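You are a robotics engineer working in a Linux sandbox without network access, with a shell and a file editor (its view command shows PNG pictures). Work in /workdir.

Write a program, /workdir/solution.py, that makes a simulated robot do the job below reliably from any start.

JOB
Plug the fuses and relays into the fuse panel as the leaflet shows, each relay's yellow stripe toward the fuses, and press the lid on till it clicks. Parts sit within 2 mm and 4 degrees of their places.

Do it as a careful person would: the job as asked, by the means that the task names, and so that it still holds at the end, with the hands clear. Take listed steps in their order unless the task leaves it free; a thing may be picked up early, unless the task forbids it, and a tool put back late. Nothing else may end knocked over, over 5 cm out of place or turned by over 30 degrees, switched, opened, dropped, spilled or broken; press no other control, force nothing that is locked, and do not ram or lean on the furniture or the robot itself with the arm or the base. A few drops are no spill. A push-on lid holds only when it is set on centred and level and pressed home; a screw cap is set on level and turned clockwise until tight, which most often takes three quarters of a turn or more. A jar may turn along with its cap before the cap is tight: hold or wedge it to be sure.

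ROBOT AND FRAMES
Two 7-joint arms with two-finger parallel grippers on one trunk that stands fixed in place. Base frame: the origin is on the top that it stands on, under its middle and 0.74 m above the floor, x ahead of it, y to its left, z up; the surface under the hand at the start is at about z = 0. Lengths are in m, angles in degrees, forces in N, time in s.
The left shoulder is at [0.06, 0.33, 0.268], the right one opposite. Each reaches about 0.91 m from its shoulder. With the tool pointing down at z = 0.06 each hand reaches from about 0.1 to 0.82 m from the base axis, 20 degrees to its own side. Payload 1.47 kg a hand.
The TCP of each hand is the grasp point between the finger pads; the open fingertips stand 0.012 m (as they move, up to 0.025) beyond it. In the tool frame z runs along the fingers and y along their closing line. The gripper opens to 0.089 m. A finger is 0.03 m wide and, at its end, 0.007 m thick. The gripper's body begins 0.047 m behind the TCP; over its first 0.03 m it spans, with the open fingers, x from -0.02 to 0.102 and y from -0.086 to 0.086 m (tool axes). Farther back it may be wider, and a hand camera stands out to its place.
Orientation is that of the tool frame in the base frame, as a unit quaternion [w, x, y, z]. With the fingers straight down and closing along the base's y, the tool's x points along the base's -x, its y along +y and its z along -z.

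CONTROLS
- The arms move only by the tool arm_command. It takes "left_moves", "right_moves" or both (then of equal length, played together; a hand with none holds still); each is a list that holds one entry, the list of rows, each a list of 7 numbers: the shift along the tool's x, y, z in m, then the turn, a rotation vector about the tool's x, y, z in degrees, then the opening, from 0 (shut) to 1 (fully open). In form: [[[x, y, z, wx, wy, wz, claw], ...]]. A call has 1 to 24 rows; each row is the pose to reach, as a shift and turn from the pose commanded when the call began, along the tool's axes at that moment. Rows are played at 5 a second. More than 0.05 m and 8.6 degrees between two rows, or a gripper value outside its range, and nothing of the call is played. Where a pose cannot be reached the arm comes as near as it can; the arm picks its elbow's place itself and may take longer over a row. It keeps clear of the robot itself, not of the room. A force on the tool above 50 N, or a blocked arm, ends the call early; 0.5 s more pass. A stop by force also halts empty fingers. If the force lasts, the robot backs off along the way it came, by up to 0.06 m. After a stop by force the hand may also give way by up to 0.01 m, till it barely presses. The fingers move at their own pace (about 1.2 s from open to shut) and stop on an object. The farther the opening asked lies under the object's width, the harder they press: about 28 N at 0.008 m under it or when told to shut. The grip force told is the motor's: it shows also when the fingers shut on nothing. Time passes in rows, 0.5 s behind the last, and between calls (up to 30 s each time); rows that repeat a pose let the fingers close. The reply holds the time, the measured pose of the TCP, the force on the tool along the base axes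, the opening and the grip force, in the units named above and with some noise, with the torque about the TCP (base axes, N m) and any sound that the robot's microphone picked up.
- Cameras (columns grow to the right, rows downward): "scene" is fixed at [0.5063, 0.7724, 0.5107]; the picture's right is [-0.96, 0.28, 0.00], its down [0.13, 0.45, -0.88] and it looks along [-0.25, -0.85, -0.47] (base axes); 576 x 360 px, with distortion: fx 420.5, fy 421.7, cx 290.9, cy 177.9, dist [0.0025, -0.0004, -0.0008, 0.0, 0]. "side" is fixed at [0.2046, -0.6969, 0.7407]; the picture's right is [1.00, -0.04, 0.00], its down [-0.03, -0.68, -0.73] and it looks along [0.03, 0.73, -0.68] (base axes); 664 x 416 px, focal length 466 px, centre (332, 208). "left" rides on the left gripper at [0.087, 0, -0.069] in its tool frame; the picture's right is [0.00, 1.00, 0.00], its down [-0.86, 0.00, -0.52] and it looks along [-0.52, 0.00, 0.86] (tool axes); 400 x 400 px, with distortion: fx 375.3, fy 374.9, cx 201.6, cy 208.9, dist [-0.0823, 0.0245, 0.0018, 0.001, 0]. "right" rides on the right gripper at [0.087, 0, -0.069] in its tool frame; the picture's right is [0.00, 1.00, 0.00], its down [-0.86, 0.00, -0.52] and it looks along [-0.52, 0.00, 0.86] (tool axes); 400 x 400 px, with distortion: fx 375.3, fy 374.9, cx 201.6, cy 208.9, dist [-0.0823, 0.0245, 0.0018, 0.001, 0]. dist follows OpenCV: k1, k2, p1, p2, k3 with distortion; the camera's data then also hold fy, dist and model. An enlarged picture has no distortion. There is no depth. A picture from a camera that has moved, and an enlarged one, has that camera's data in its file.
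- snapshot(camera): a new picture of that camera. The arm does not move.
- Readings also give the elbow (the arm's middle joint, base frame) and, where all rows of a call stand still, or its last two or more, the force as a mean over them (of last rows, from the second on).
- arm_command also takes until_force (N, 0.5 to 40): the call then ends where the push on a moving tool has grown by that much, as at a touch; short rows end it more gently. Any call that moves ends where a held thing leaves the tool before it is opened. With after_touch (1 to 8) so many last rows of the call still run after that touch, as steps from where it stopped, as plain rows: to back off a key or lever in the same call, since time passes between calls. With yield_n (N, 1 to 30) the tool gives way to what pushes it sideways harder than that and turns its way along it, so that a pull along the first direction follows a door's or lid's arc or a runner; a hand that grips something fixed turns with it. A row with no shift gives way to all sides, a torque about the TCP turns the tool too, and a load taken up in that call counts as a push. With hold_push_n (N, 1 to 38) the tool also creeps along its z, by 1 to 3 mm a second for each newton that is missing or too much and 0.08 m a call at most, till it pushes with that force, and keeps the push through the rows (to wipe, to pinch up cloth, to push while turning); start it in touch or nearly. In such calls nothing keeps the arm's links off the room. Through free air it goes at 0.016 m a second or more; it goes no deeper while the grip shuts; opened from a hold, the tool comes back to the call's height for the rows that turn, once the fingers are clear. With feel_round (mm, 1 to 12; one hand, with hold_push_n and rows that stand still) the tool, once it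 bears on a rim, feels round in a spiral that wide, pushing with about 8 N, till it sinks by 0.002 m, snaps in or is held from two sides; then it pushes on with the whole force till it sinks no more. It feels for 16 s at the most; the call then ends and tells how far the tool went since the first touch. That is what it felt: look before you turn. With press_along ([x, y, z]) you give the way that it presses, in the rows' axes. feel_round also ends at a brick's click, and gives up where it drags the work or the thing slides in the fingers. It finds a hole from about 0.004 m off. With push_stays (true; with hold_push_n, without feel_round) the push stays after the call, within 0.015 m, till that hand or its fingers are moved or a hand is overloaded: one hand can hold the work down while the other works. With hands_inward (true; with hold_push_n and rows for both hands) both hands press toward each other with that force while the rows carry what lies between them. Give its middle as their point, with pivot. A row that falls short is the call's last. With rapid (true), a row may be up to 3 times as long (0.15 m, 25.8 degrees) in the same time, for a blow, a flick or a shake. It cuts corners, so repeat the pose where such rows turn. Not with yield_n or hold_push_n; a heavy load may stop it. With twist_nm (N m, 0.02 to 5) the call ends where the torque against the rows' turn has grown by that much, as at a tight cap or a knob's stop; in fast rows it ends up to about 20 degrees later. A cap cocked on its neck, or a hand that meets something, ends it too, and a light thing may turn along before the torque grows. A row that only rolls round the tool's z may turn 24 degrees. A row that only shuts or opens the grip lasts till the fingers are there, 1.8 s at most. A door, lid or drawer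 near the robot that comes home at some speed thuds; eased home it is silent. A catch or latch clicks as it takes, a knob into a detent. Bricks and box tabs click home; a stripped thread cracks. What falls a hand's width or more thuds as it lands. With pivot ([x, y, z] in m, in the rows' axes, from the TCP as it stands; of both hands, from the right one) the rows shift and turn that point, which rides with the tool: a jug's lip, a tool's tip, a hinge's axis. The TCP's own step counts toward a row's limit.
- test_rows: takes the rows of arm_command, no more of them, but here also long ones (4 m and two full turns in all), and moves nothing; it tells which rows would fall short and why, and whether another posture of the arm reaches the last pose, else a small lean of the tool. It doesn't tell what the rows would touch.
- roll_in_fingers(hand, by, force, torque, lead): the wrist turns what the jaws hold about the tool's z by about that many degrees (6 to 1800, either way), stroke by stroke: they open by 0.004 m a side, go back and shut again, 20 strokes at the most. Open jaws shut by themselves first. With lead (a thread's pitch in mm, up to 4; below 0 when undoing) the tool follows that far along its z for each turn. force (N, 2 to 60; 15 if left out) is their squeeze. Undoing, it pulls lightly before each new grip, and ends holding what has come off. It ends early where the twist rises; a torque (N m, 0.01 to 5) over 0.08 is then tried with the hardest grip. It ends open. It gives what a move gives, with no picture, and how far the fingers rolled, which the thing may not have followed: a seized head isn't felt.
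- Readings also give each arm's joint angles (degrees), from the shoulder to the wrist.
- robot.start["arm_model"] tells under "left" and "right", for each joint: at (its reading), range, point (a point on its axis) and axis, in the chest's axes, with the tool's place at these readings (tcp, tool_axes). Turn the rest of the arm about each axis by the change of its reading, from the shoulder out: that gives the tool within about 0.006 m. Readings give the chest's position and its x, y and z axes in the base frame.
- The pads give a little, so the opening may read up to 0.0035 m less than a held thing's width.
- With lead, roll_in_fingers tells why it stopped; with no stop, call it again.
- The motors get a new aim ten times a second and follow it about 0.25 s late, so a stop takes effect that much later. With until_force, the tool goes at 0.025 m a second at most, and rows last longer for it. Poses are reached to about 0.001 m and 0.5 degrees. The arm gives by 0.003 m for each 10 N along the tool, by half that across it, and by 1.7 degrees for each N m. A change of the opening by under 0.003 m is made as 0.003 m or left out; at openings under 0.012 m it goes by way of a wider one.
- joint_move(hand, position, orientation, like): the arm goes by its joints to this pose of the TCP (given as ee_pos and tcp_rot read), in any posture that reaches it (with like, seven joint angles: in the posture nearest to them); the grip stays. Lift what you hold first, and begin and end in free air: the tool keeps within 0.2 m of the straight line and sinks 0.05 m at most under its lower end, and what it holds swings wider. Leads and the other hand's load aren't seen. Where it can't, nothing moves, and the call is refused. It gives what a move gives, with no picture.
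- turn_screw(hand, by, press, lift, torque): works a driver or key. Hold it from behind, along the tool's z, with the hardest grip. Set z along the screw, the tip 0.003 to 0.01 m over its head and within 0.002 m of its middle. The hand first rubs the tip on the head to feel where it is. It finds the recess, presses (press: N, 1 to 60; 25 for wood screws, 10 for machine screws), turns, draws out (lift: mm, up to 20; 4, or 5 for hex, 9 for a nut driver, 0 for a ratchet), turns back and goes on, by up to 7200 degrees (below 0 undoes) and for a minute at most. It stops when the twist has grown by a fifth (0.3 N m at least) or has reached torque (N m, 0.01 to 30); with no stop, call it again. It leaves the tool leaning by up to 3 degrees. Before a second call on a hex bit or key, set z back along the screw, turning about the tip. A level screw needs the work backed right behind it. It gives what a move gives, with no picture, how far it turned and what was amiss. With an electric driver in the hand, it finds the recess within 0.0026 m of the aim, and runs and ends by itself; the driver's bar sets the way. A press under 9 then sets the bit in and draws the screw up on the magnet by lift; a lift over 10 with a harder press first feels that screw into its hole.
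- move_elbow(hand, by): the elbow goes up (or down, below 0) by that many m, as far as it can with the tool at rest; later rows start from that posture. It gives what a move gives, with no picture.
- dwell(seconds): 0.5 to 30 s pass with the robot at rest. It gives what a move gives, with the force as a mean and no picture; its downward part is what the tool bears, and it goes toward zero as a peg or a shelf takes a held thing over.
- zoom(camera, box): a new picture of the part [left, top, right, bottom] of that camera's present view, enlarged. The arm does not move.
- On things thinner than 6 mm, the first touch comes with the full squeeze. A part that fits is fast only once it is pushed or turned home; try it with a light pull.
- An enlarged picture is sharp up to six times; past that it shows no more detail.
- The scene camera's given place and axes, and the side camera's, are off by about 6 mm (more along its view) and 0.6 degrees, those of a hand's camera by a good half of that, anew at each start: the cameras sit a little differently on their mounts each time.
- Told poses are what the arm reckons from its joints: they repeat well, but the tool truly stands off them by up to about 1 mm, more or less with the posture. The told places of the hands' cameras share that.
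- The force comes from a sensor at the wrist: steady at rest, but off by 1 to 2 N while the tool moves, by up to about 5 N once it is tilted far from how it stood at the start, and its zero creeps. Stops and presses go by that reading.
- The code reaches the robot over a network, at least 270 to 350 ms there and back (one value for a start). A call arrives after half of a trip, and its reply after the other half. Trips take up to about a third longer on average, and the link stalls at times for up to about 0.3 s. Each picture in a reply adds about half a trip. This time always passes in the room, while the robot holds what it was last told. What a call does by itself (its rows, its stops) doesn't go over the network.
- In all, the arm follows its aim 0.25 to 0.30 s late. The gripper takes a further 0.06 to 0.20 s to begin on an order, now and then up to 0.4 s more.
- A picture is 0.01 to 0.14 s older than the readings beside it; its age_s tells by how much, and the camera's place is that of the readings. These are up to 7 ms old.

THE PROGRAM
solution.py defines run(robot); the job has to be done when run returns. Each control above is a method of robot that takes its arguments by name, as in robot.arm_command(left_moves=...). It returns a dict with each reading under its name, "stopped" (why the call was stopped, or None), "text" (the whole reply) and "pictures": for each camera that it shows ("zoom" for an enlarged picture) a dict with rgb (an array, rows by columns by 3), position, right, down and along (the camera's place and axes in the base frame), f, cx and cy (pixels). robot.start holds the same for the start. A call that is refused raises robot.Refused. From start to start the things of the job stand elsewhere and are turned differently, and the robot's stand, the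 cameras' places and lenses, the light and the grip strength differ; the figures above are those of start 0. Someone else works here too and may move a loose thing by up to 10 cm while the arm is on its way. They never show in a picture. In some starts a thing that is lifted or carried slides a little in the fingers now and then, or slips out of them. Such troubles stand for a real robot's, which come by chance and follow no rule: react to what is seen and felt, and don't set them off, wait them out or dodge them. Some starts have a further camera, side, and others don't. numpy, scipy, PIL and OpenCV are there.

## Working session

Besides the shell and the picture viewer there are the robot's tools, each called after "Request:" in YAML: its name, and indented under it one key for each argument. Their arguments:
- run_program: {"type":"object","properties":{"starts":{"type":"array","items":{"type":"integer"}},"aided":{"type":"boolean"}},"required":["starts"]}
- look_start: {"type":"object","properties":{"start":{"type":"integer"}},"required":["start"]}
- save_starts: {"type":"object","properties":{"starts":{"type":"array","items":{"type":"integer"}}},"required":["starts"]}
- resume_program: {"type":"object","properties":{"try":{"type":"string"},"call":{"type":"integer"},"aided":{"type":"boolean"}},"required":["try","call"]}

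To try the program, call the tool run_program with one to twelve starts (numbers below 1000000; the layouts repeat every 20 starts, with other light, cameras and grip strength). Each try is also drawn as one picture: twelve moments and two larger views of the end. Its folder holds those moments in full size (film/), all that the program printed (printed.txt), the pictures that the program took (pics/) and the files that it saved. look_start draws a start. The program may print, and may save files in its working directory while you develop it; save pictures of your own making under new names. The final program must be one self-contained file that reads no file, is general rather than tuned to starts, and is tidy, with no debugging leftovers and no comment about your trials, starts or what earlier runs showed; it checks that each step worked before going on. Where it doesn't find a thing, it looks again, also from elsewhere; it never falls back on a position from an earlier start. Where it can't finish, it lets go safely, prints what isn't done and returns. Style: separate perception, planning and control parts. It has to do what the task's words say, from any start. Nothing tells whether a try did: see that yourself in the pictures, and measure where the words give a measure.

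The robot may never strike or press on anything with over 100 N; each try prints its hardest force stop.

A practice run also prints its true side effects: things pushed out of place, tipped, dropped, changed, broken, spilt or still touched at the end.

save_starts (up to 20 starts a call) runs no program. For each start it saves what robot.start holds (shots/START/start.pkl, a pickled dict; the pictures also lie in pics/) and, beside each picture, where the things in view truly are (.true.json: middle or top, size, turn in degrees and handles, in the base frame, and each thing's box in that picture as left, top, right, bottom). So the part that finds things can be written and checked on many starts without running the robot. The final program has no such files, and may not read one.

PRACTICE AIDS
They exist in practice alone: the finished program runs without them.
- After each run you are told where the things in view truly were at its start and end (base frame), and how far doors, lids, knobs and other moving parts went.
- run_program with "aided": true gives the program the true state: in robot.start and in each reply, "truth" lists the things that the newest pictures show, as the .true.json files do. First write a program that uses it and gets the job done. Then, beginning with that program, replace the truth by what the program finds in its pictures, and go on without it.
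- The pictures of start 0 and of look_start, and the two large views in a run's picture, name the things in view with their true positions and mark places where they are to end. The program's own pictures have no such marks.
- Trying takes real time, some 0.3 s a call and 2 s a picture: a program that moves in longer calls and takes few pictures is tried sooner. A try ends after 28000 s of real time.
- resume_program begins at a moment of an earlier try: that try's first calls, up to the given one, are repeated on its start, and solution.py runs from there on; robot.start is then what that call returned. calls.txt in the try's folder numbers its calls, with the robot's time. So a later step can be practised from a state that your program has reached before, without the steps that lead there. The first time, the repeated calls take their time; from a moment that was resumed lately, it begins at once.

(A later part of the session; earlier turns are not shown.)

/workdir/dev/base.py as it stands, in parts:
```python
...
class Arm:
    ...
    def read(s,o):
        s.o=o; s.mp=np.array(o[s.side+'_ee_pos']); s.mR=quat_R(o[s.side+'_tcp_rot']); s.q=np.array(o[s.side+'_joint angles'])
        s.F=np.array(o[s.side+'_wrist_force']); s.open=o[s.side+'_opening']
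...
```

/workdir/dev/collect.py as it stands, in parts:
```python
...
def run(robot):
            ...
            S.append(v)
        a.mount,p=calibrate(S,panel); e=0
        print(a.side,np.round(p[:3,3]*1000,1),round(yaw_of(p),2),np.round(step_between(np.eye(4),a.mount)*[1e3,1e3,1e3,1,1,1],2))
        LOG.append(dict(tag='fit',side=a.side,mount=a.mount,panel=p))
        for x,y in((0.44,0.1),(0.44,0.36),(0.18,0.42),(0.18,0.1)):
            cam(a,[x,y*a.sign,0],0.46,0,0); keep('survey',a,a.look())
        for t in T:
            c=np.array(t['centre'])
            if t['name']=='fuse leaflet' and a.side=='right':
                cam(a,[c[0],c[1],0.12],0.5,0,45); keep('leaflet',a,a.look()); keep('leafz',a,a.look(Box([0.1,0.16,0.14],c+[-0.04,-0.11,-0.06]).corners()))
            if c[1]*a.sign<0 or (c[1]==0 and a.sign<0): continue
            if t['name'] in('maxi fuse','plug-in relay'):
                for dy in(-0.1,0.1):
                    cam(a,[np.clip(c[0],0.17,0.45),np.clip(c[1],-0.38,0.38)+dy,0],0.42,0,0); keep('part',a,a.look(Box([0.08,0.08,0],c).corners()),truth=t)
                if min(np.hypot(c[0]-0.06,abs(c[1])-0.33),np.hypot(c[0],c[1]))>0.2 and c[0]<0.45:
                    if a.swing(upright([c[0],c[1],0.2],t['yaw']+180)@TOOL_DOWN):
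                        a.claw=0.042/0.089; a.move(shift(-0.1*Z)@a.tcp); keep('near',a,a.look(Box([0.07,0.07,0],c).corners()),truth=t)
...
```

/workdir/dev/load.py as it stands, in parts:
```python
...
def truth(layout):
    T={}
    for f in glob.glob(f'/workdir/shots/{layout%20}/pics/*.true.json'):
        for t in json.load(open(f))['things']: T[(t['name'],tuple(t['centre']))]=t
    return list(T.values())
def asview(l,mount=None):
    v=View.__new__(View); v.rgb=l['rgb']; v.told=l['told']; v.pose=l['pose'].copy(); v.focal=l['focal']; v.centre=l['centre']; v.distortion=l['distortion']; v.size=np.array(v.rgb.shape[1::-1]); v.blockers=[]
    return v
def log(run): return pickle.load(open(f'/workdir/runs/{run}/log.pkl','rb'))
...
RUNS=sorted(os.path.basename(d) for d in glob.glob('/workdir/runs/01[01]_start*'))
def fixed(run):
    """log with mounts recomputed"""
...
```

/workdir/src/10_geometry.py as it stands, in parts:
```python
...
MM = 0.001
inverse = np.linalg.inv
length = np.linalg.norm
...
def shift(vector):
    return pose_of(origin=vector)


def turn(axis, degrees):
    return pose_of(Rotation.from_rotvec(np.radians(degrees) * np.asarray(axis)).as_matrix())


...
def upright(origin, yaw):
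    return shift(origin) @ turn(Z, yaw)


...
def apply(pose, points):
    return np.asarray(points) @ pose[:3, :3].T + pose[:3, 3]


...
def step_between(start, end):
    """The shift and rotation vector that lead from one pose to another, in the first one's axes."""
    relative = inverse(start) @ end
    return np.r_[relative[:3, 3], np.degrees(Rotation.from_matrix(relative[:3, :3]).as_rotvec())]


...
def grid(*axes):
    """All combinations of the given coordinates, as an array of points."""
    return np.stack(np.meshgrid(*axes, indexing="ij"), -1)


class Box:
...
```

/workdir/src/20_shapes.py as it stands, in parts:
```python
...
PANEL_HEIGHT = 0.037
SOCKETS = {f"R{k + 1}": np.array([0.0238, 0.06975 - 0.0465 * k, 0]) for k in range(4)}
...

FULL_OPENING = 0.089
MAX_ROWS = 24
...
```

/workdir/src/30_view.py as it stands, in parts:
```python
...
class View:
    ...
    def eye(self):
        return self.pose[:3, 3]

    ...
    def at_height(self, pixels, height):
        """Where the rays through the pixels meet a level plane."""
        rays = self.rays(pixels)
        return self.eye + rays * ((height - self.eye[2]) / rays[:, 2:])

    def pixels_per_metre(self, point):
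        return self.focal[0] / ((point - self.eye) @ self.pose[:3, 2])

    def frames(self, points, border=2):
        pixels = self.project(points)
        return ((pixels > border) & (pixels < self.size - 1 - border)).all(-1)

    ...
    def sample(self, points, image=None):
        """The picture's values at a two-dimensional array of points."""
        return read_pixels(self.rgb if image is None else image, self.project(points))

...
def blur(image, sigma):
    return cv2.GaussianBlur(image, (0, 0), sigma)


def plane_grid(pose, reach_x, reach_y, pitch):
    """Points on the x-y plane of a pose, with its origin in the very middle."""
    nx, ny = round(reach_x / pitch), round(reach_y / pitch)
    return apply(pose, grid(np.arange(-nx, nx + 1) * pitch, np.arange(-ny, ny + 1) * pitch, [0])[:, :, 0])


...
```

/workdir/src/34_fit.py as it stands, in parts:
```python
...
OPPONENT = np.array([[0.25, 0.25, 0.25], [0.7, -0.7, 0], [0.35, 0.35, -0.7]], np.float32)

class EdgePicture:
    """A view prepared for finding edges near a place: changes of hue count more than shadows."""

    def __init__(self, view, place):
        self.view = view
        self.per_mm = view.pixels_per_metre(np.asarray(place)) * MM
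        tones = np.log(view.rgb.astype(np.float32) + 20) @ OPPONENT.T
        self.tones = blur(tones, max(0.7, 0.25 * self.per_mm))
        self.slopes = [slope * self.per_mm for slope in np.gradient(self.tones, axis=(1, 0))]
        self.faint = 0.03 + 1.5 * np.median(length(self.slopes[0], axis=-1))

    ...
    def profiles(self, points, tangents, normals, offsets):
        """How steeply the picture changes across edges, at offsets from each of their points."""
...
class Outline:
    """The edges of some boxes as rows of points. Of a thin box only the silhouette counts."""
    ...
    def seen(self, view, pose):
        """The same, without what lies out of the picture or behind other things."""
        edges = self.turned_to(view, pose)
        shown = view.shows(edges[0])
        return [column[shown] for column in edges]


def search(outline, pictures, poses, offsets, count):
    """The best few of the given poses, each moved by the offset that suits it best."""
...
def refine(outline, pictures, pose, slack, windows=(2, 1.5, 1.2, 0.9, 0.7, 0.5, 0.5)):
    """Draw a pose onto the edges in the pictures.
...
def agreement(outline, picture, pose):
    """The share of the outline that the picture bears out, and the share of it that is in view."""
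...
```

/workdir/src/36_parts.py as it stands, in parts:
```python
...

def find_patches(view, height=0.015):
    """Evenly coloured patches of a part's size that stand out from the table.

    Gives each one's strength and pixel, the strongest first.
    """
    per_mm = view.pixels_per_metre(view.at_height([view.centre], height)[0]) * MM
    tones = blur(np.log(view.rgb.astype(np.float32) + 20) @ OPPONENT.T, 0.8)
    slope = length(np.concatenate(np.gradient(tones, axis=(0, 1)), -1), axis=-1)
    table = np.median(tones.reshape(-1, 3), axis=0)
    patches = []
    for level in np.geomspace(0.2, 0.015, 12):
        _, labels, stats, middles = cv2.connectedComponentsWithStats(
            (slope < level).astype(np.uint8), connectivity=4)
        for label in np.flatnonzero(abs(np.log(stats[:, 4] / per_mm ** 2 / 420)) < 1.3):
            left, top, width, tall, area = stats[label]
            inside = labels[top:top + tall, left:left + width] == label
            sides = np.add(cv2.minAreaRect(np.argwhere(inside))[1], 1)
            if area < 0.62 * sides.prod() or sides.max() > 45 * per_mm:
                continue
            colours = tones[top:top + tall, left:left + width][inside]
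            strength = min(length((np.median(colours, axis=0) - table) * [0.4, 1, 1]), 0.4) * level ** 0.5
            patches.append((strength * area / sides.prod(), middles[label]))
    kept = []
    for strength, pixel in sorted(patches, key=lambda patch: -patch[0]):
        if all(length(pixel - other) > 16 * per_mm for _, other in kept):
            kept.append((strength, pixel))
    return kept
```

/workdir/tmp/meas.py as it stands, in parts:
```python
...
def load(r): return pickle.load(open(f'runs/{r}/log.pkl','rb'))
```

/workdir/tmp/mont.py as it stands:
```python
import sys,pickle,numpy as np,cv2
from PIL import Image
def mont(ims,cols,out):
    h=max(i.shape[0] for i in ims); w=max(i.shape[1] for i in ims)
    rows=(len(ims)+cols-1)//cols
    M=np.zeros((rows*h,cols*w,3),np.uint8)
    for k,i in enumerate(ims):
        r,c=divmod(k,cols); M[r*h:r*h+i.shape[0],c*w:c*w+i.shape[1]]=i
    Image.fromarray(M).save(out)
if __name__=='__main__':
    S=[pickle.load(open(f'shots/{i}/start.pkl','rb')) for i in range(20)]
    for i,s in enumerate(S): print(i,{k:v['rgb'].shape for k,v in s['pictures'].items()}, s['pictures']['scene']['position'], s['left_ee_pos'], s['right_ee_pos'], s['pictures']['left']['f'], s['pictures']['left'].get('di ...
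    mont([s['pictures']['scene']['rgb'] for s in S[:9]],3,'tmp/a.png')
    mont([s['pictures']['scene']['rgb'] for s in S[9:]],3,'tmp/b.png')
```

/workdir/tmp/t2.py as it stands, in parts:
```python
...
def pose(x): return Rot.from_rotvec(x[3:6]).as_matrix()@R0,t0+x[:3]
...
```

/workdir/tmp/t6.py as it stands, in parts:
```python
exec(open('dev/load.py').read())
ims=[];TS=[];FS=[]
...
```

View /workdir/tmp/a.png

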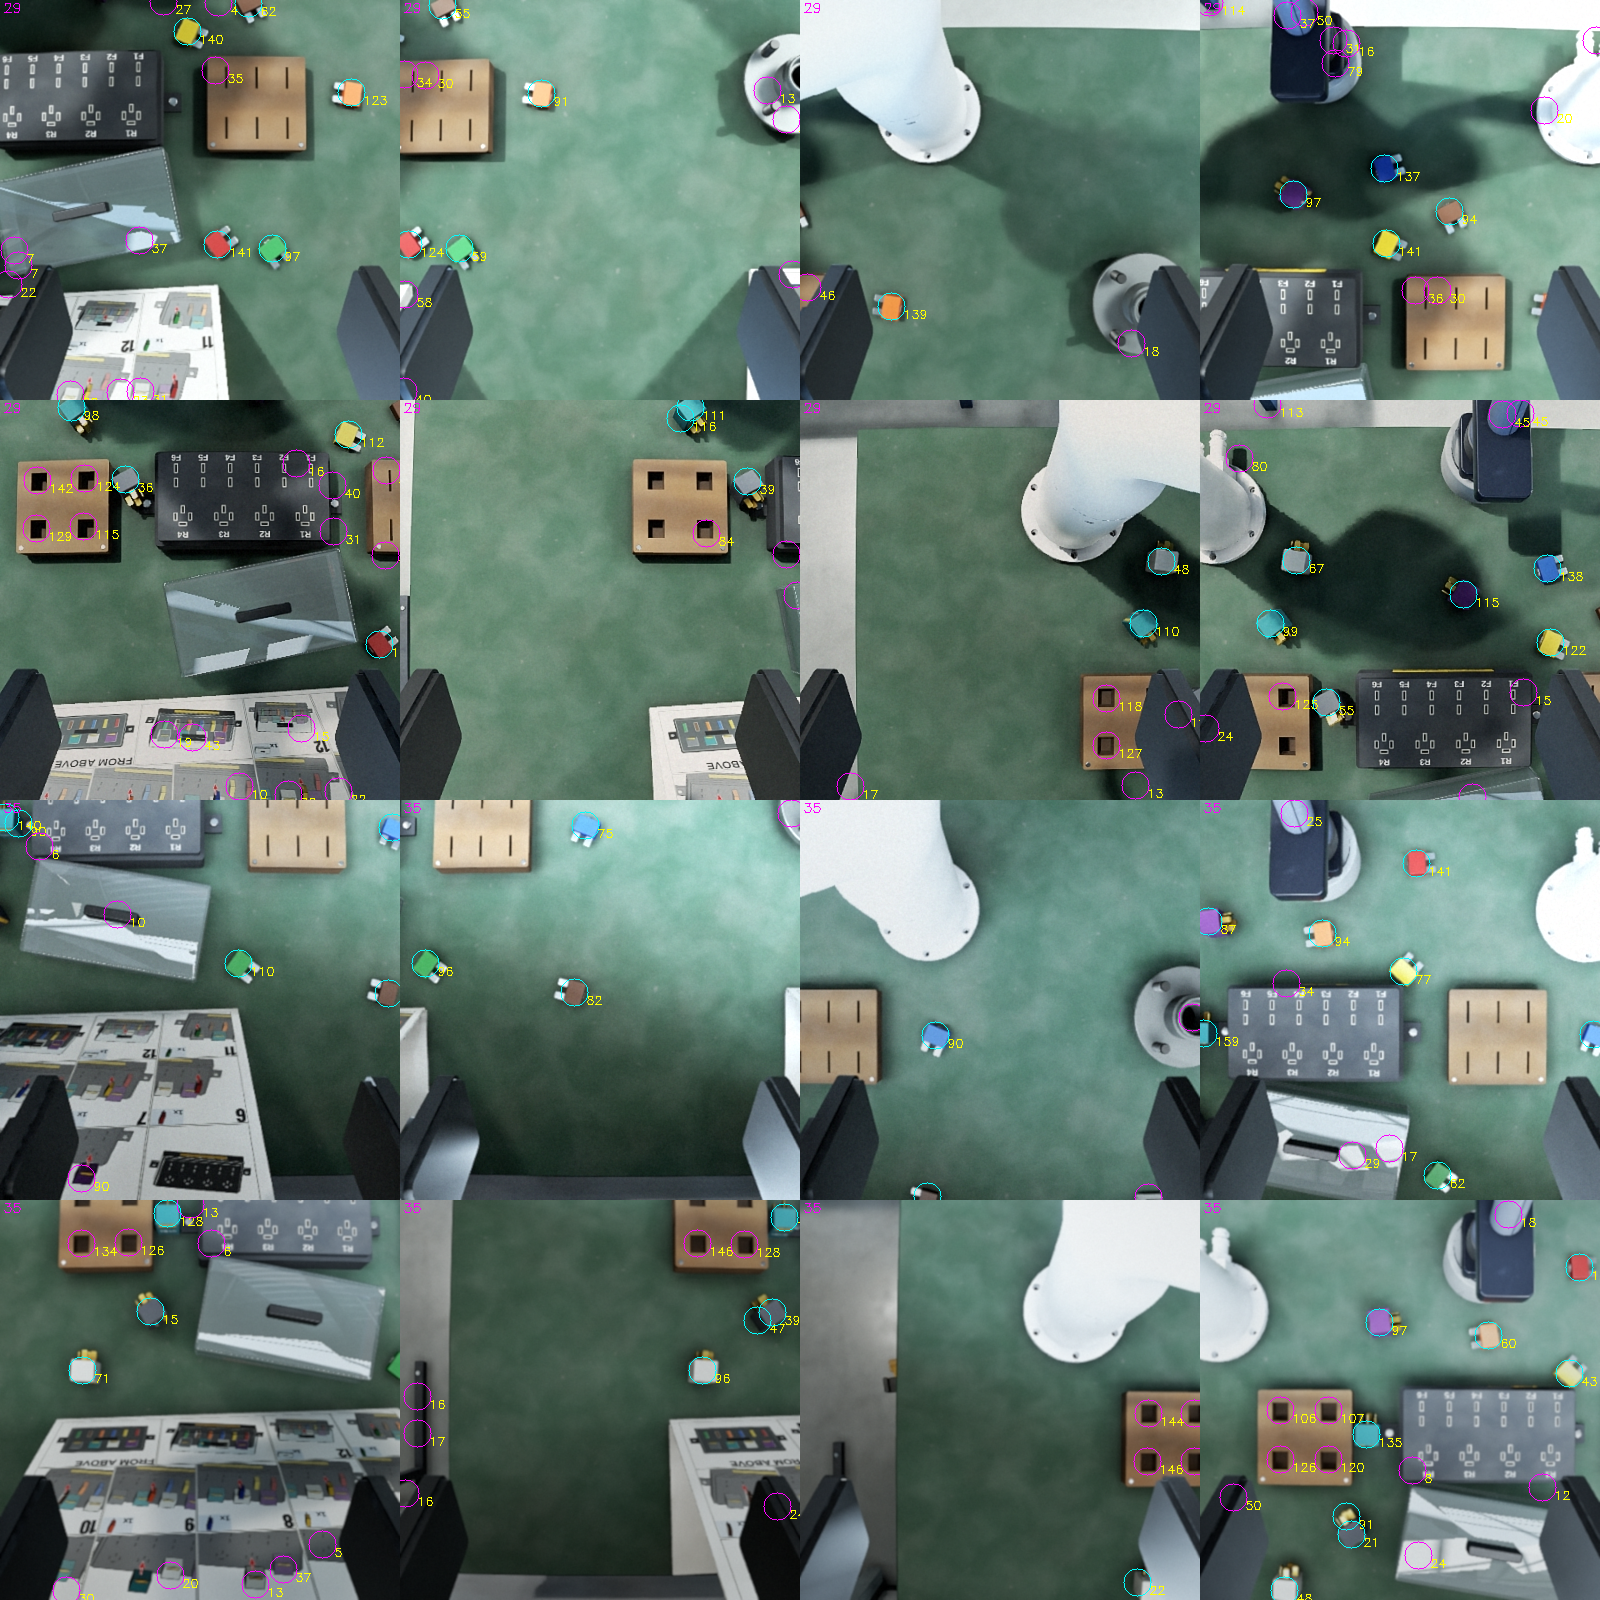

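```bash
cd /workdir; cat > tmp/t7.py <<'EOF'
exec(open('dev/load.py').read())
from scipy.optimize import minimize
def sized(boxes_of,x0,V,pose,step):
    P=[EdgePicture(v,pose[:3,3]) for v in V]
    def sc(x):
        o=Outline(boxes_of(x),0.004); tot=0
        for p in P:
            pts,tg,n,w=o.seen(p.view,pose)
            if len(pts): tot+=np.sqrt(p.profiles(pts,tg,n,np.array([-.3,0,.3])*MM).mean(1)+0.01)@w/w.sum()
        return -tot/len(P)
    x=np.array(x0,float)
    for it in range(3):
        for i in range(len(x)):
            c=[x+np.eye(len(x))[i]*d*step/(1+it)**1.5 for d in range(-6,7)]; x=c[np.argmin([sc(y) for y in c])]
    return x,sc(x)
np.set_printoptions(precision=1)
for r in RUNS[:7]:
    L,p=fixed(r); out=[]
    for side,sg in(('left',1),('right',-1)):
        V=[asview(l) for l in L if l['tag']=='tray' and l['side']==side]
        x,s=sized(lambda x:[Box(np.array([x[2],x[3],x[4]])*MM,np.array([x[0],x[1],x[4]/2-37])*MM)],[0,sg*205,110,110,22],V,p,1)
        out+=[x,round(s,2)]
    t=[l for l in L if l['tag']=='lid']; c=t[0]['truth']; lp=upright(np.r_[c['centre'][:2],0],c['yaw'])
    V=[asview(l) for l in t]
    x,s=sized(lambda x:[Box(np.array([x[2],x[3],x[4]-44])*MM,np.array([x[0],x[1],x[4]/2+22])*MM)],[0,0,57,12,61],V,lp,0.7)
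    print(r[-2:],*out,'handle',x,round(s,2))
ims=[]
def ortho(v,pose,rx,ry,s=0.0003):
    im=v.sample(plane_grid(pose,rx,ry,s)); im=((im/255.)**0.6*255).astype(np.uint8); nx,ny=round(rx/s),round(ry/s)
    for k in range(-int(rx*100),int(rx*100)+1): i=min(round(k*.01/s)+nx,2*nx); im[i,::4]=(255,0,0); cv2.putText(im,str(k*10),(0,i),0,0.3,(255,255,0))
    for k in range(-int(ry*100),int(ry*100)+1): j=min(round(k*.01/s)+ny,2*ny); im[::4,j]=(255,0,0); cv2.putText(im,str(k*10),(j,10),0,0.3,(255,255,0))
    return im
L,p=fixed('011_start24'); V=[asview(l) for l in L if l['tag']=='tray']
for v,z,y in((V[2],-0.033,-0.12),(V[3],-0.033,-0.12),(V[3],-0.010,-0.12),(V[2],-0.010,-0.12),(V[2],0,-0.12)): ims.append(ortho(v,p@shift([0,y,z]),0.07,0.045))
mont(ims,5,'tmp/a.png')
EOF
time python3 tmp/t7.py
```

```text
20 [  6.4 211.  108.8 109.8  21.6] -0.44 [   5.8 -210.8  112.5  104.    22.7] -0.45 handle [ 2.  -0.3 57.7 10.3 63.3] -0.46
23 [  4.2 211.  111.3 108.4  21.5] -0.38 [   4.6 -210.6  112.2  103.5   21. ] -0.49 handle [-2.7  4.5 62.  14.8 54.5] -0.12
21 [  4.7 211.  112.2 108.8  21.6] -0.4 [   5.8 -211.   109.2  105.8   23.5] -0.33 handle [ 0.7 -1.2 58.2 11.3 61.9] -0.49
22 [  4.5 211.  111.8 108.4  22. ] -0.49 [   6.  -211.   109.8  104.4   22. ] -0.39 handle [-1.1 -0.1 57.1 11.3 60.1] -0.57
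24 [  5.5 210.6 111.8 105.6  21.6] -0.43 [   4.1 -211.   111.9  105.    22.5] -0.45 handle [ 0.9 -0.1 58.8 11.5 59.7] -0.52
25 [  4.5 210.6 112.  107.6  21.2] -0.46 [   6.  -199.4  110.2  102.2   21. ] -0.3 handle [ 0.1  0.4 57.8 10.7 63.9] -0.5
28 [  5.6 211.4 112.4 108.4  21.6] -0.5 [   5.4 -210.4  109.6  104.    21.2] -0.44 handle [-0.2  0.1 58.8 10.5 59.4] -0.59
real	0m13.216s
user	0m13.233s
sys	0m0.164s
```

View /workdir/tmp/a.png

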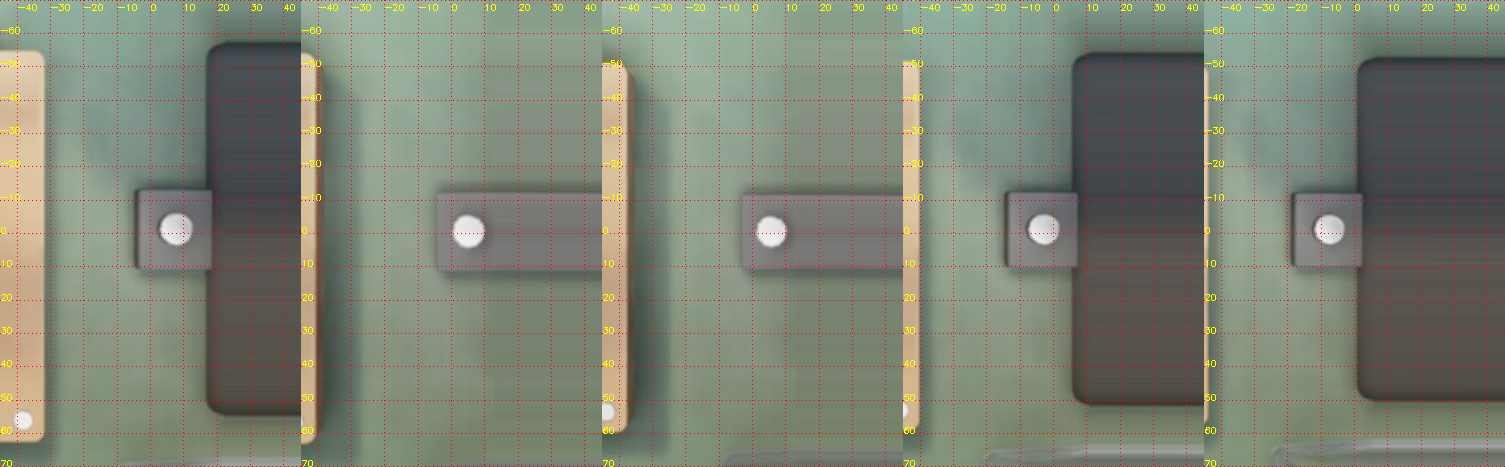

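```bash
cd /workdir; cat > tmp/t8.py <<'EOF'
exec(open('dev/load.py').read())
ims=[]
for r in RUNS[:3]:
    L,p=fixed(r); t=[t for t in truth(int(r[-2:])) if t['name']=='fuse leaflet'][0]
    board=upright(np.r_[t['centre'][:2],0],t['yaw']+90)@shift([-0.0965,0,0.002])@turn(Y,-55)
    for l in L:
        if l['tag']=='leaflet':
            im=asview(l).sample(plane_grid(board@shift([0.16,0,0]),0.19,0.24,0.0008))[::-1,::-1].copy()
            for k in range(-2,36,2): i=round((0.35-k*.01)/.0008); im[i,::6]=(255,0,0); cv2.putText(im,str(k*10),(0,i),0,0.3,(255,0,255))
            for k in(-210,210): im[::6,round((240-k)/.8)]=(255,0,0)
            ims.append(im)
for r in RUNS[:3]:
    L,p=fixed(r); t=[t for t in truth(int(r[-2:])) if t['name']=='fuse leaflet'][0]
    board=upright(np.r_[t['centre'][:2],0],t['yaw']+90)@shift([-0.0965,0,0.002])@turn(Y,-55)
    for l in L:
        if l['tag']=='leafz': ims.append(asview(l).sample(plane_grid(board@shift([0.05,-0.15,0]),0.04,0.06,0.0002))[::-1,::-1])
mont(ims,3,'tmp/a.png')
EOF
python3 tmp/t8.py
```

```text
(no output)
```

View /workdir/tmp/a.png

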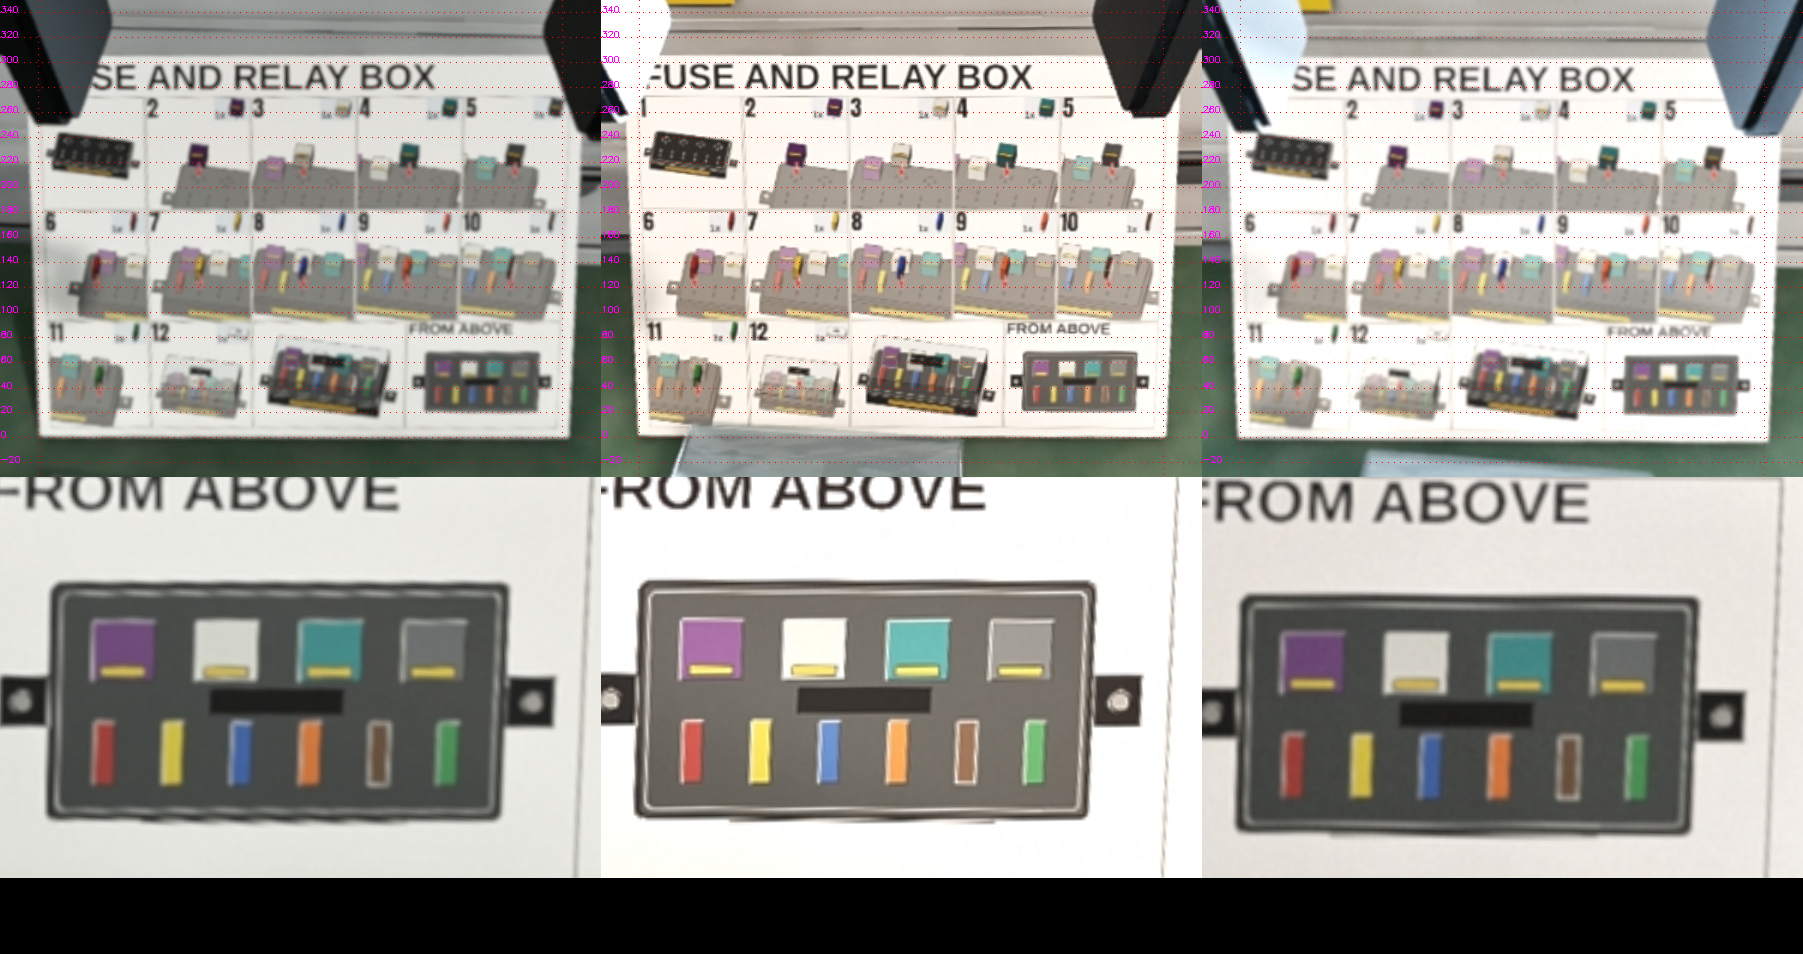

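```bash
cd /workdir; cat > tmp/t9.py <<'EOF'
exec(open('dev/load.py').read())
from scipy.optimize import minimize
np.set_printoptions(precision=1)
for r in RUNS[:6]:
    L,p=fixed(r); t=[t for t in truth(int(r[-2:])) if t['name']=='fuse leaflet'][0]
    V=[asview(l) for l in L if l['tag']=='leaflet' or (l['tag']=='survey' and abs(l['pose'][0,3]-0.44)<0.02 and abs(l['pose'][1,3])<0.2)]
    base=upright(np.r_[t['centre'][:2],0],t['yaw']+90)
    best=[]
    P=[EdgePicture(v,np.array(t['centre'])) for v in V]
    for sl in(58,62):
      for ln in(0.297,0.305):
        o=Outline([Box([ln,0.42,0.0002],[ln/2,0,0])],0.01)
        f=refine(o,P,base@shift([-0.094,0,0.002])@turn(Y,-sl),[.01]*3+[3]*3,(6,4,3,2,2,1.5,1,1))
        q=inverse(base)@f
        best.append((np.mean([agreement(o,p_,f)[0] for p_ in P]),ln,q[:3,3]*1e3,np.degrees(np.arcsin(q[2,0]))))
    print(r,max(best,key=lambda b:b[0]))
EOF
python3 tmp/t9.py
```

```text
010_start20 (np.float64(0.6196064477913888), 0.297, array([-98.6,  -0.5,   7.2]), np.float64(58.116344917726785))
010_start23 (np.float64(0.6815898190416707), 0.305, array([-95.1,   0.2,   0.8]), np.float64(61.48977186132493))
011_start21 (np.float64(0.7269414598182823), 0.297, array([-97.9,   0.2,   1.5]), np.float64(61.163116913803734))
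011_start22 (np.float64(0.7101792793159554), 0.305, array([-96.1,   0.5,   1.8]), np.float64(61.301563876211134))
011_start24 (np.float64(0.727460490295793), 0.305, array([-96.1,  -0. ,   2.9]), np.float64(60.86676535208958))
011_start25 (np.float64(0.7663636748744808), 0.305, array([-96.5,   0.2,   1.2]), np.float64(61.75312033549628))
```

```bash
cd /workdir; python3 - <<'EOF'
s=open('src/20_shapes.py').read()
a=s.index('FULL_OPENING')
s=s[:a]+'''PANEL_SIZE = np.array([0.110, 0.204])
PANEL_BOXES = [Box((*PANEL_SIZE, 0.027), (0, 0, -0.0235)), Box((0.100, 0.194, 0.010), (0, 0, -0.005)),
               Box((0.023, 0.248, 0.004), (0, 0, -0.035)), Box((0.010, 0.238, 0.007), (0, 0, -0.0335))]
# An empty wooden tray stands off each end of the panel, at about this offset.
TRAY = Box((0.112, 0.107, 0.022), (0, 0, 0.011))
TRAY_OFFSET = np.array([0.005, 0.211, -PANEL_HEIGHT])

# The lid's frame lies in the middle of its rim, y along its length.
LID_SHELL = Box((*PANEL_SIZE, 0.044), (0, 0, 0.022))
LID_HANDLE = Box((0.0118, 0.058, 0.017), (0, 0, 0.0525))
LID_SEAT = shift(-0.010 * Z)

# The leaflet's frame lies in the middle of its lower edge, x up its slanted face.
LEAFLET_SIZE = np.array([0.303, 0.420])
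LEAFLET_SLANT = turn(Y, -61)
LEAFLET_STAND = Box((*LEAFLET_SIZE, 0.2), (LEAFLET_SIZE[0] / 2, 0, -0.098))

'''+s[a:]
open('src/20_shapes.py','w').write(s)
s=open('src/36_parts.py').read()
a=s.index('def find_patches')
s=s[:a]+'''@dataclass
class Patch:
    """An evenly coloured, roughly oblong area of a picture."""
    strength: float
    pixel: np.ndarray
    sides: np.ndarray
    heading: np.ndarray


def find_patches(view, height, short, long):
    """Patches that stand out from the table and whose sides lie in two ranges, strongest first."""
    scale = view.pixels_per_metre(view.at_height([view.centre], height)[0])
    tones = blur(tones_of(view), 0.8)
    slope = length(np.concatenate(np.gradient(tones, axis=(0, 1)), -1), axis=-1)
    table = np.median(tones.reshape(-1, 3), axis=0)
    patches = []
    for level in np.geomspace(0.2, 0.015, 12):
        _, labels, stats, middles = cv2.connectedComponentsWithStats(
            (slope < level).astype(np.uint8), connectivity=4)
        areas = stats[:, 4] / scale ** 2
        for label in np.flatnonzero((areas > 110 * MM ** 2) & (areas < short[1] * long[1])):
            left, top, width, tall, _ = stats[label]
            window = np.s_[top:top + tall, left:left + width]
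            inside = labels[window] == label
            corners = cv2.boxPoints(cv2.minAreaRect(np.argwhere(inside.T)))
            edges = sorted(np.diff(corners[:3], axis=0), key=length)
            sides = (length(edges, axis=1) + 1) / scale
            fullness = areas[label] / sides.prod()
            if fullness > 0.62 and short[0] < sides[0] < short[1] and long[0] < sides[1] < long[1]:
                contrast = length((np.median(tones[window][inside], axis=0) - table) * [0.4, 1, 1])
                patches.append(Patch(min(contrast, 0.4) * level ** 0.5 * fullness, middles[label],
                                     sides, edges[1]))
    kept = []
    for patch in sorted(patches, key=lambda patch: -patch.strength):
        if all(length(patch.pixel - other.pixel) > 0.016 * scale for other in kept):
            kept.append(patch)
    return kept

'''
open('src/36_parts.py','w').write(s)
s=open('src/34_fit.py').read()
s=s.replace('''class EdgePicture:
    """A view prepared for finding edges near a place: changes of hue count more than shadows."""
''','''def tones_of(view):
    """The picture in lightness and two hues, scaled so that hue counts for more than shadows."""
    return np.log(view.rgb.astype(np.float32) + 20) @ OPPONENT.T


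class EdgePicture:
    """A view prepared for finding edges near a place."""
''').replace('''        tones = np.log(view.rgb.astype(np.float32) + 20) @ OPPONENT.T
        self.tones = blur(tones, max(0.7, 0.25 * self.per_mm))
        self.slopes = [slope * self.per_mm for slope in np.gradient(self.tones, axis=(1, 0))]''','''        tones = blur(tones_of(view), max(0.7, 0.25 * self.per_mm))
        self.slopes = [slope * self.per_mm for slope in np.gradient(tones, axis=(1, 0))]''')
open('src/34_fit.py','w').write(s)
EOF
cat > src/37_fixtures.py <<'EOF'
# --------------------------------------------------------------------------------------------------
# Perception: the trays, the lid and the leaflet
# --------------------------------------------------------------------------------------------------

TRAY_OUTLINE = Outline([TRAY], 4 * MM)
HANDLE_OUTLINE = Outline([LID_HANDLE])
LID_OUTLINE = Outline([LID_HANDLE, Box((*PANEL_SIZE, 0.0002), (0, 0, 0.044))])
STANDING = np.array([5 * MM, 5 * MM, 0.5 * MM, 0.2, 0.2, 5])


def level_offsets(reach, pitch, heights=(0,)):
    steps = np.arange(-reach, reach + pitch / 2, pitch)
    return grid(steps, steps, heights).reshape(-1, 3)


def fit_tray(view, guess):
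    pictures = [EdgePicture(view, guess[:3, 3])]
    rough = search(TRAY_OUTLINE, pictures, [guess], level_offsets(0.02, 2 * MM), 1)[0]
    return refine(TRAY_OUTLINE, pictures, rough, STANDING)


def guess_lids(view):
    """Rough poses of the lid for all patches that are shaped like its handle."""
    height = LID_HANDLE.corners()[:, 2].max()
    guesses = []
    for patch in find_patches(view, height, (0.005, 0.019), (0.044, 0.064)):
        middle, end = view.at_height([patch.pixel, patch.pixel + patch.heading / 2], height)
        yaw = np.degrees(np.arctan2(*(end - middle)[1::-1]))
        guesses.append(upright(middle * [1, 1, 0], yaw % 180 - 90))
    return guesses


def fit_lid(views, guess, slack=STANDING):
    """The lid's pose near a guess, and how well its handle and its top are borne out."""
    pictures = [EdgePicture(view, apply(guess, 0.05 * Z)) for view in views]
    turned = [guess @ turn(Z, yaw) for yaw in range(-6, 7)]
    fits = [refine(LID_OUTLINE, pictures, rough, slack)
            for rough in search(LID_OUTLINE, pictures, turned, level_offsets(8 * MM, MM), 3)]
    scores = [np.mean([agreement(LID_OUTLINE, picture, fit)[0] for picture in pictures]) for fit in fits]
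    return fits[np.argmax(scores)], max(scores)


def find_leaflet(view):
    """The leaflet's pose, found by the white margin along its lower edge and sides, or None."""
    white = blur(np.log(view.rgb.min(-1).astype(np.float32) + 20), 1)
    half = LEAFLET_SIZE[1] / 2
    rim = np.array([(0, y, 0, -1, 0, 0) for y in np.linspace(-half + 0.01, half - 0.01, 24)]
                   + [(x, side * half, 0, 0, side, 0) for x in np.linspace(0.01, 0.12, 8) for side in (-1, 1)])
    best = upright((0.52, 0, 0.002), 0)
    for reach_x, reach_y, reach_yaw, pitch in ((0.15, 0.3, 21, 0.008), (0.012, 0.012, 3, 0.002)):
        offsets = grid(np.arange(-reach_x, reach_x, pitch), np.arange(-reach_y, reach_y, pitch), [0])
        offsets = offsets.reshape(-1, 1, 3)
        found = []
        for yaw in np.arange(-reach_yaw, reach_yaw + 0.1, pitch * 250):
            foot = best @ turn(Z, yaw)
            inner, outer = (apply(foot @ LEAFLET_SLANT, rim[:, :3] + way * (pitch / 2 + 2 * MM) * rim[:, 3:])
                            + offsets for way in (-1, 1))
            steps = np.clip(view.sample(inner, white) - view.sample(outer, white), -0.6, 0.6)
            scores = (steps * view.frames(outer)).mean(1)
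            found.append((scores.max(), shift(offsets[scores.argmax(), 0]) @ foot))
        score, best = max(found, key=lambda entry: entry[0])
    return best @ LEAFLET_SLANT if score > 0.25 else None


def find_plan(view, place, reach, pitch):
    """The drawing of the panel from above on the leaflet: its pose and its scale, or None."""
    points = plane_grid(place, *reach, pitch)
    grey = view.sample(points, view.grey())
    size = round(0.06 / pitch)
    paper = cv2.morphologyEx(grey, cv2.MORPH_CLOSE, np.ones((size, size)))
    dark = ((grey < 0.75 * paper) & view.frames(points)).astype(np.uint8)
    contours = cv2.findContours(dark, cv2.RETR_LIST, cv2.CHAIN_APPROX_SIMPLE)[0]
    for contour in contours:
        if cv2.contourArea(contour) < (0.03 / pitch) ** 2:
            cv2.fillPoly(dark, [contour], 1)
    size = round(0.008 / pitch) * 2 + 1
    dark = cv2.morphologyEx(dark, cv2.MORPH_OPEN, np.ones((size, size)))
    found = []
    for contour in cv2.findContours(dark, cv2.RETR_EXTERNAL, cv2.CHAIN_APPROX_SIMPLE)[0]:
        corner, sides = np.reshape(cv2.boundingRect(contour), (2, 2))[:, ::-1]
        scales = sides * pitch / PANEL_SIZE
        fullness = cv2.contourArea(contour) / np.prod(sides - 1)
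        if fullness > 0.92 and scales.min() > 0.3 and abs(scales[0] / scales[1] - 1) < 0.1:
            middle = (corner + (sides - 1) / 2 - (np.array(grey.shape) - 1) / 2) * pitch
            found.append((fullness, place @ shift(np.r_[middle, 0]), np.r_[scales, 1]))
    return max(found, key=lambda entry: entry[0])[1:] if found else None


def read_plan(view, plan, scales):
    """The colour that the plan shows in each socket, or None if its swatches are not even."""
    colours = {}
    for name, place in SOCKETS.items():
        reach = (0.008, 0.0015) if name[0] == "F" else (0.005, 0.008)
        swatch = plane_grid(shift(place + 0.003 * X * (name[0] == "R")), *reach, 0.5 * MM)
        values = view.sample(apply(plan, swatch * scales)).reshape(-1, 3)
        colours[name] = np.median(values, axis=0)
        if np.percentile(abs(values - colours[name]).max(1), 70) > 25:
            return None
    return colours

EOF
cat > tmp/t10.py <<'EOF'
exec(open('dev/load.py').read())
np.set_printoptions(precision=1)
PL={}
for r in RUNS:
    L,p=fixed(r); t=[t for t in truth(int(r[-2:])) if t['name']=='fuse leaflet'][0]
    base=upright(np.r_[t['centre'][:2],0],t['yaw']+90)@shift([-0.0965,0,0.002])@LEAFLET_SLANT
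    v=[asview(l) for l in L if l['tag']=='leaflet'][0]; z=[asview(l) for l in L if l['tag']=='leafz'][0]
    t0=time.time(); f=find_leaflet(v)
    if f is None: print(r,'no leaflet'); continue
    e=step_between(base,f)*[1e3,1e3,1e3,1,1,1]
    pl=find_plan(v,f@shift([0.15,0,0]),(0.17,0.23),0.8*MM)
    if pl is None: print(r,e,'no plan'); continue
    p2=find_plan(z,pl[0],(0.04,0.075),0.2*MM)
    if p2 is None: print(r,e,'no plan2'); continue
    c=read_plan(z,*p2); PL[r]=c
    print(r[-2:],e,(inverse(f)@p2[0])[:2,3]*1e3,p2[1][:2]*100,c is not None,round(time.time()-t0,1),end=' ')
    lt=[l for l in L if l['tag']=='lid'][0]['truth']; out=[]
    for l in L:
        if l['tag'] in('survey','over'):
            v=asview(l)
            for g in guess_lids(v):
                f,s=fit_lid([v],g); d=length(f[:2,3]-lt['centre'][:2]); out.append('%s%.2f'%('T%.0f/'%(d*1e3) if d<0.04 else 'f',s))
    f,s=fit_lid([asview(l) for l in L if l['tag']=='lid'],upright(np.r_[lt['centre'][:2],0],lt['yaw']+90))
    print(*out,'|',round(s,2),(f[:2,3]-lt['centre'][:2])*1e3)
pickle.dump(PL,open('tmp/plans.pkl','wb'))
EOF
time python3 tmp/t10.py
```

```text
20 [-0.4 -1.9  0.6 -0.4  0.  -0.2] [  49.1 -140.9] [45.5 44.3] True 0.9 T3/0.48 f0.06 f0.31 f0.18 f0.22 f0.21 T2/0.59 f0.01 f0.26 f0.20 T2/0.51 f0.22 f0.15 f0.18 f0.26 | 0.71 [-0.4 -2.2]
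23 [ 0.7  0.3 -1.3 -0.4  0.  -0.2] [  47.3 -141.3] [45.5 44.3] True 0.6 f0.03 T2/0.66 T1/0.85 f0.12 f0.12 f0.26 T31/0.71 | 0.19 [ -5.1 -10.3]
21 [-1.7 -0.3  3.1 -0.4  0.  -0.2] [  49.  -139.5] [45.6 44.1] True 0.6 f0.07 T2/0.64 T2/0.70 f0.16 f0.15 f0.20 f0.22 T1/0.56 f0.14 f0.02 | 0.78 [-1.2 -0.5]
22 [ 0.2  0.4 -0.4 -0.4  0.  -0.2] [  48.6 -140.9] [45.6 44.3] True 0.6 f0.09 T0/0.67 T0/0.77 f0.21 f0.22 T0/0.78 f0.24 f0.34 f0.21 f0.13 f0.21 f0.10 f0.20 f0.14 f0.12 | 0.72 [ 0.1 -0.1]
24 [ 0.2 -0.7 -0.4 -0.4  0.  -0.2] [  48.9 -140.5] [45.5 44.3] True 0.6 f0.02 T1/0.57 T1/0.78 f0.21 f0.20 f0.23 f0.19 T1/0.67 f0.18 f0.26 f0.23 f0.14 f0.14 f0.25 f0.22 | 0.84 [-0.4 -0.8]
25 [-0.2  1.7  0.4 -0.9  0.  -0.5] [  49.  -141.5] [46.  44.1] True 0.6 f0.04 f0.26 T1/0.60 f0.23 f0.08 T0/0.62 f0.23 f0.24 T28/0.10 f0.18 f0.20 f0.18 | 0.75 [0.3 0.8]
28 [ 1.1  0.4 -2.  -0.   0.   0. ] [  46.3 -141.5] [45.8 44.5] True 0.6 T1/0.50 f0.12 f0.06 T1/0.48 f0.13 f0.12 f0.25 f0.21 T0/0.56 f0.27 f0.11 f0.23 f0.30 f0.12 f0.27 f0.24 f0.27 f0.15 f0.20 f0.13 | 0.7 [-0.   0.4]
29 [ 1.6 -0.1 -2.9 -0.  -0.   0. ] [  47.7 -141.4] [45.8 44.4] True 0.6 f0.23 T1/0.55 f0.20 T0/0.53 f0.19 T0/0.56 f0.23 f0.20 f0.14 f0.23 f0.21 f0.32 f0.26 f0.16 | 0.75 [ 0.3 -0. ]
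32 [ 0.7  2.  -1.3 -0.9  0.  -0.5] [  48.8 -141.7] [46.4 44.1] True 0.6 f0.18 f0.12 f0.25 T1/0.54 f0.29 f0.24 T1/0.66 f0.19 f0.22 f0.24 f0.17 f0.19 f0.19 f0.20 T0/0.61 f0.35 f0.20 f0.17 f0.18 | 0.78 [ 0.4 -0.3]
34 [ 0.7 -1.3 -1.3  0.4  0.   0.2] [  48.3 -140.5] [45.5 44.3] True 0.6 f0.03 f0.10 f0.22 T1/0.66 f0.10 f0.19 f0.18 f0.19 | 0.76 [ 0.4 -0.1]
35 [-0.3  0.4  0.5 -0.4  0.  -0.2] [  47.8 -140.9] [45.6 44.1] True 0.6 f0.21 f0.08 T2/0.66 f0.12 T1/0.66 f0.19 f0.18 f0.19 f0.11 f0.19 T2/0.48 f0.19 T1/0.61 f0.15 f0.21 f0.25 f0.16 T1/0.47 | 0.79 [-1.  -1.4]
39 [ 0.7  2.3 -1.3 -0.9  0.  -0.5] [  48.5 -141.4] [45.8 44.2] True 0.6 f0.09 f0.23 T1/0.60 f0.08 T0/0.65 f0.24 f0.16 f0.22 f0.25 f0.22 T0/0.69 f0.33 f0.20 f0.10 | 0.78 [0.1 0.1]
real	0m34.254s
user	0m33.416s
sys	0m1.917s
```

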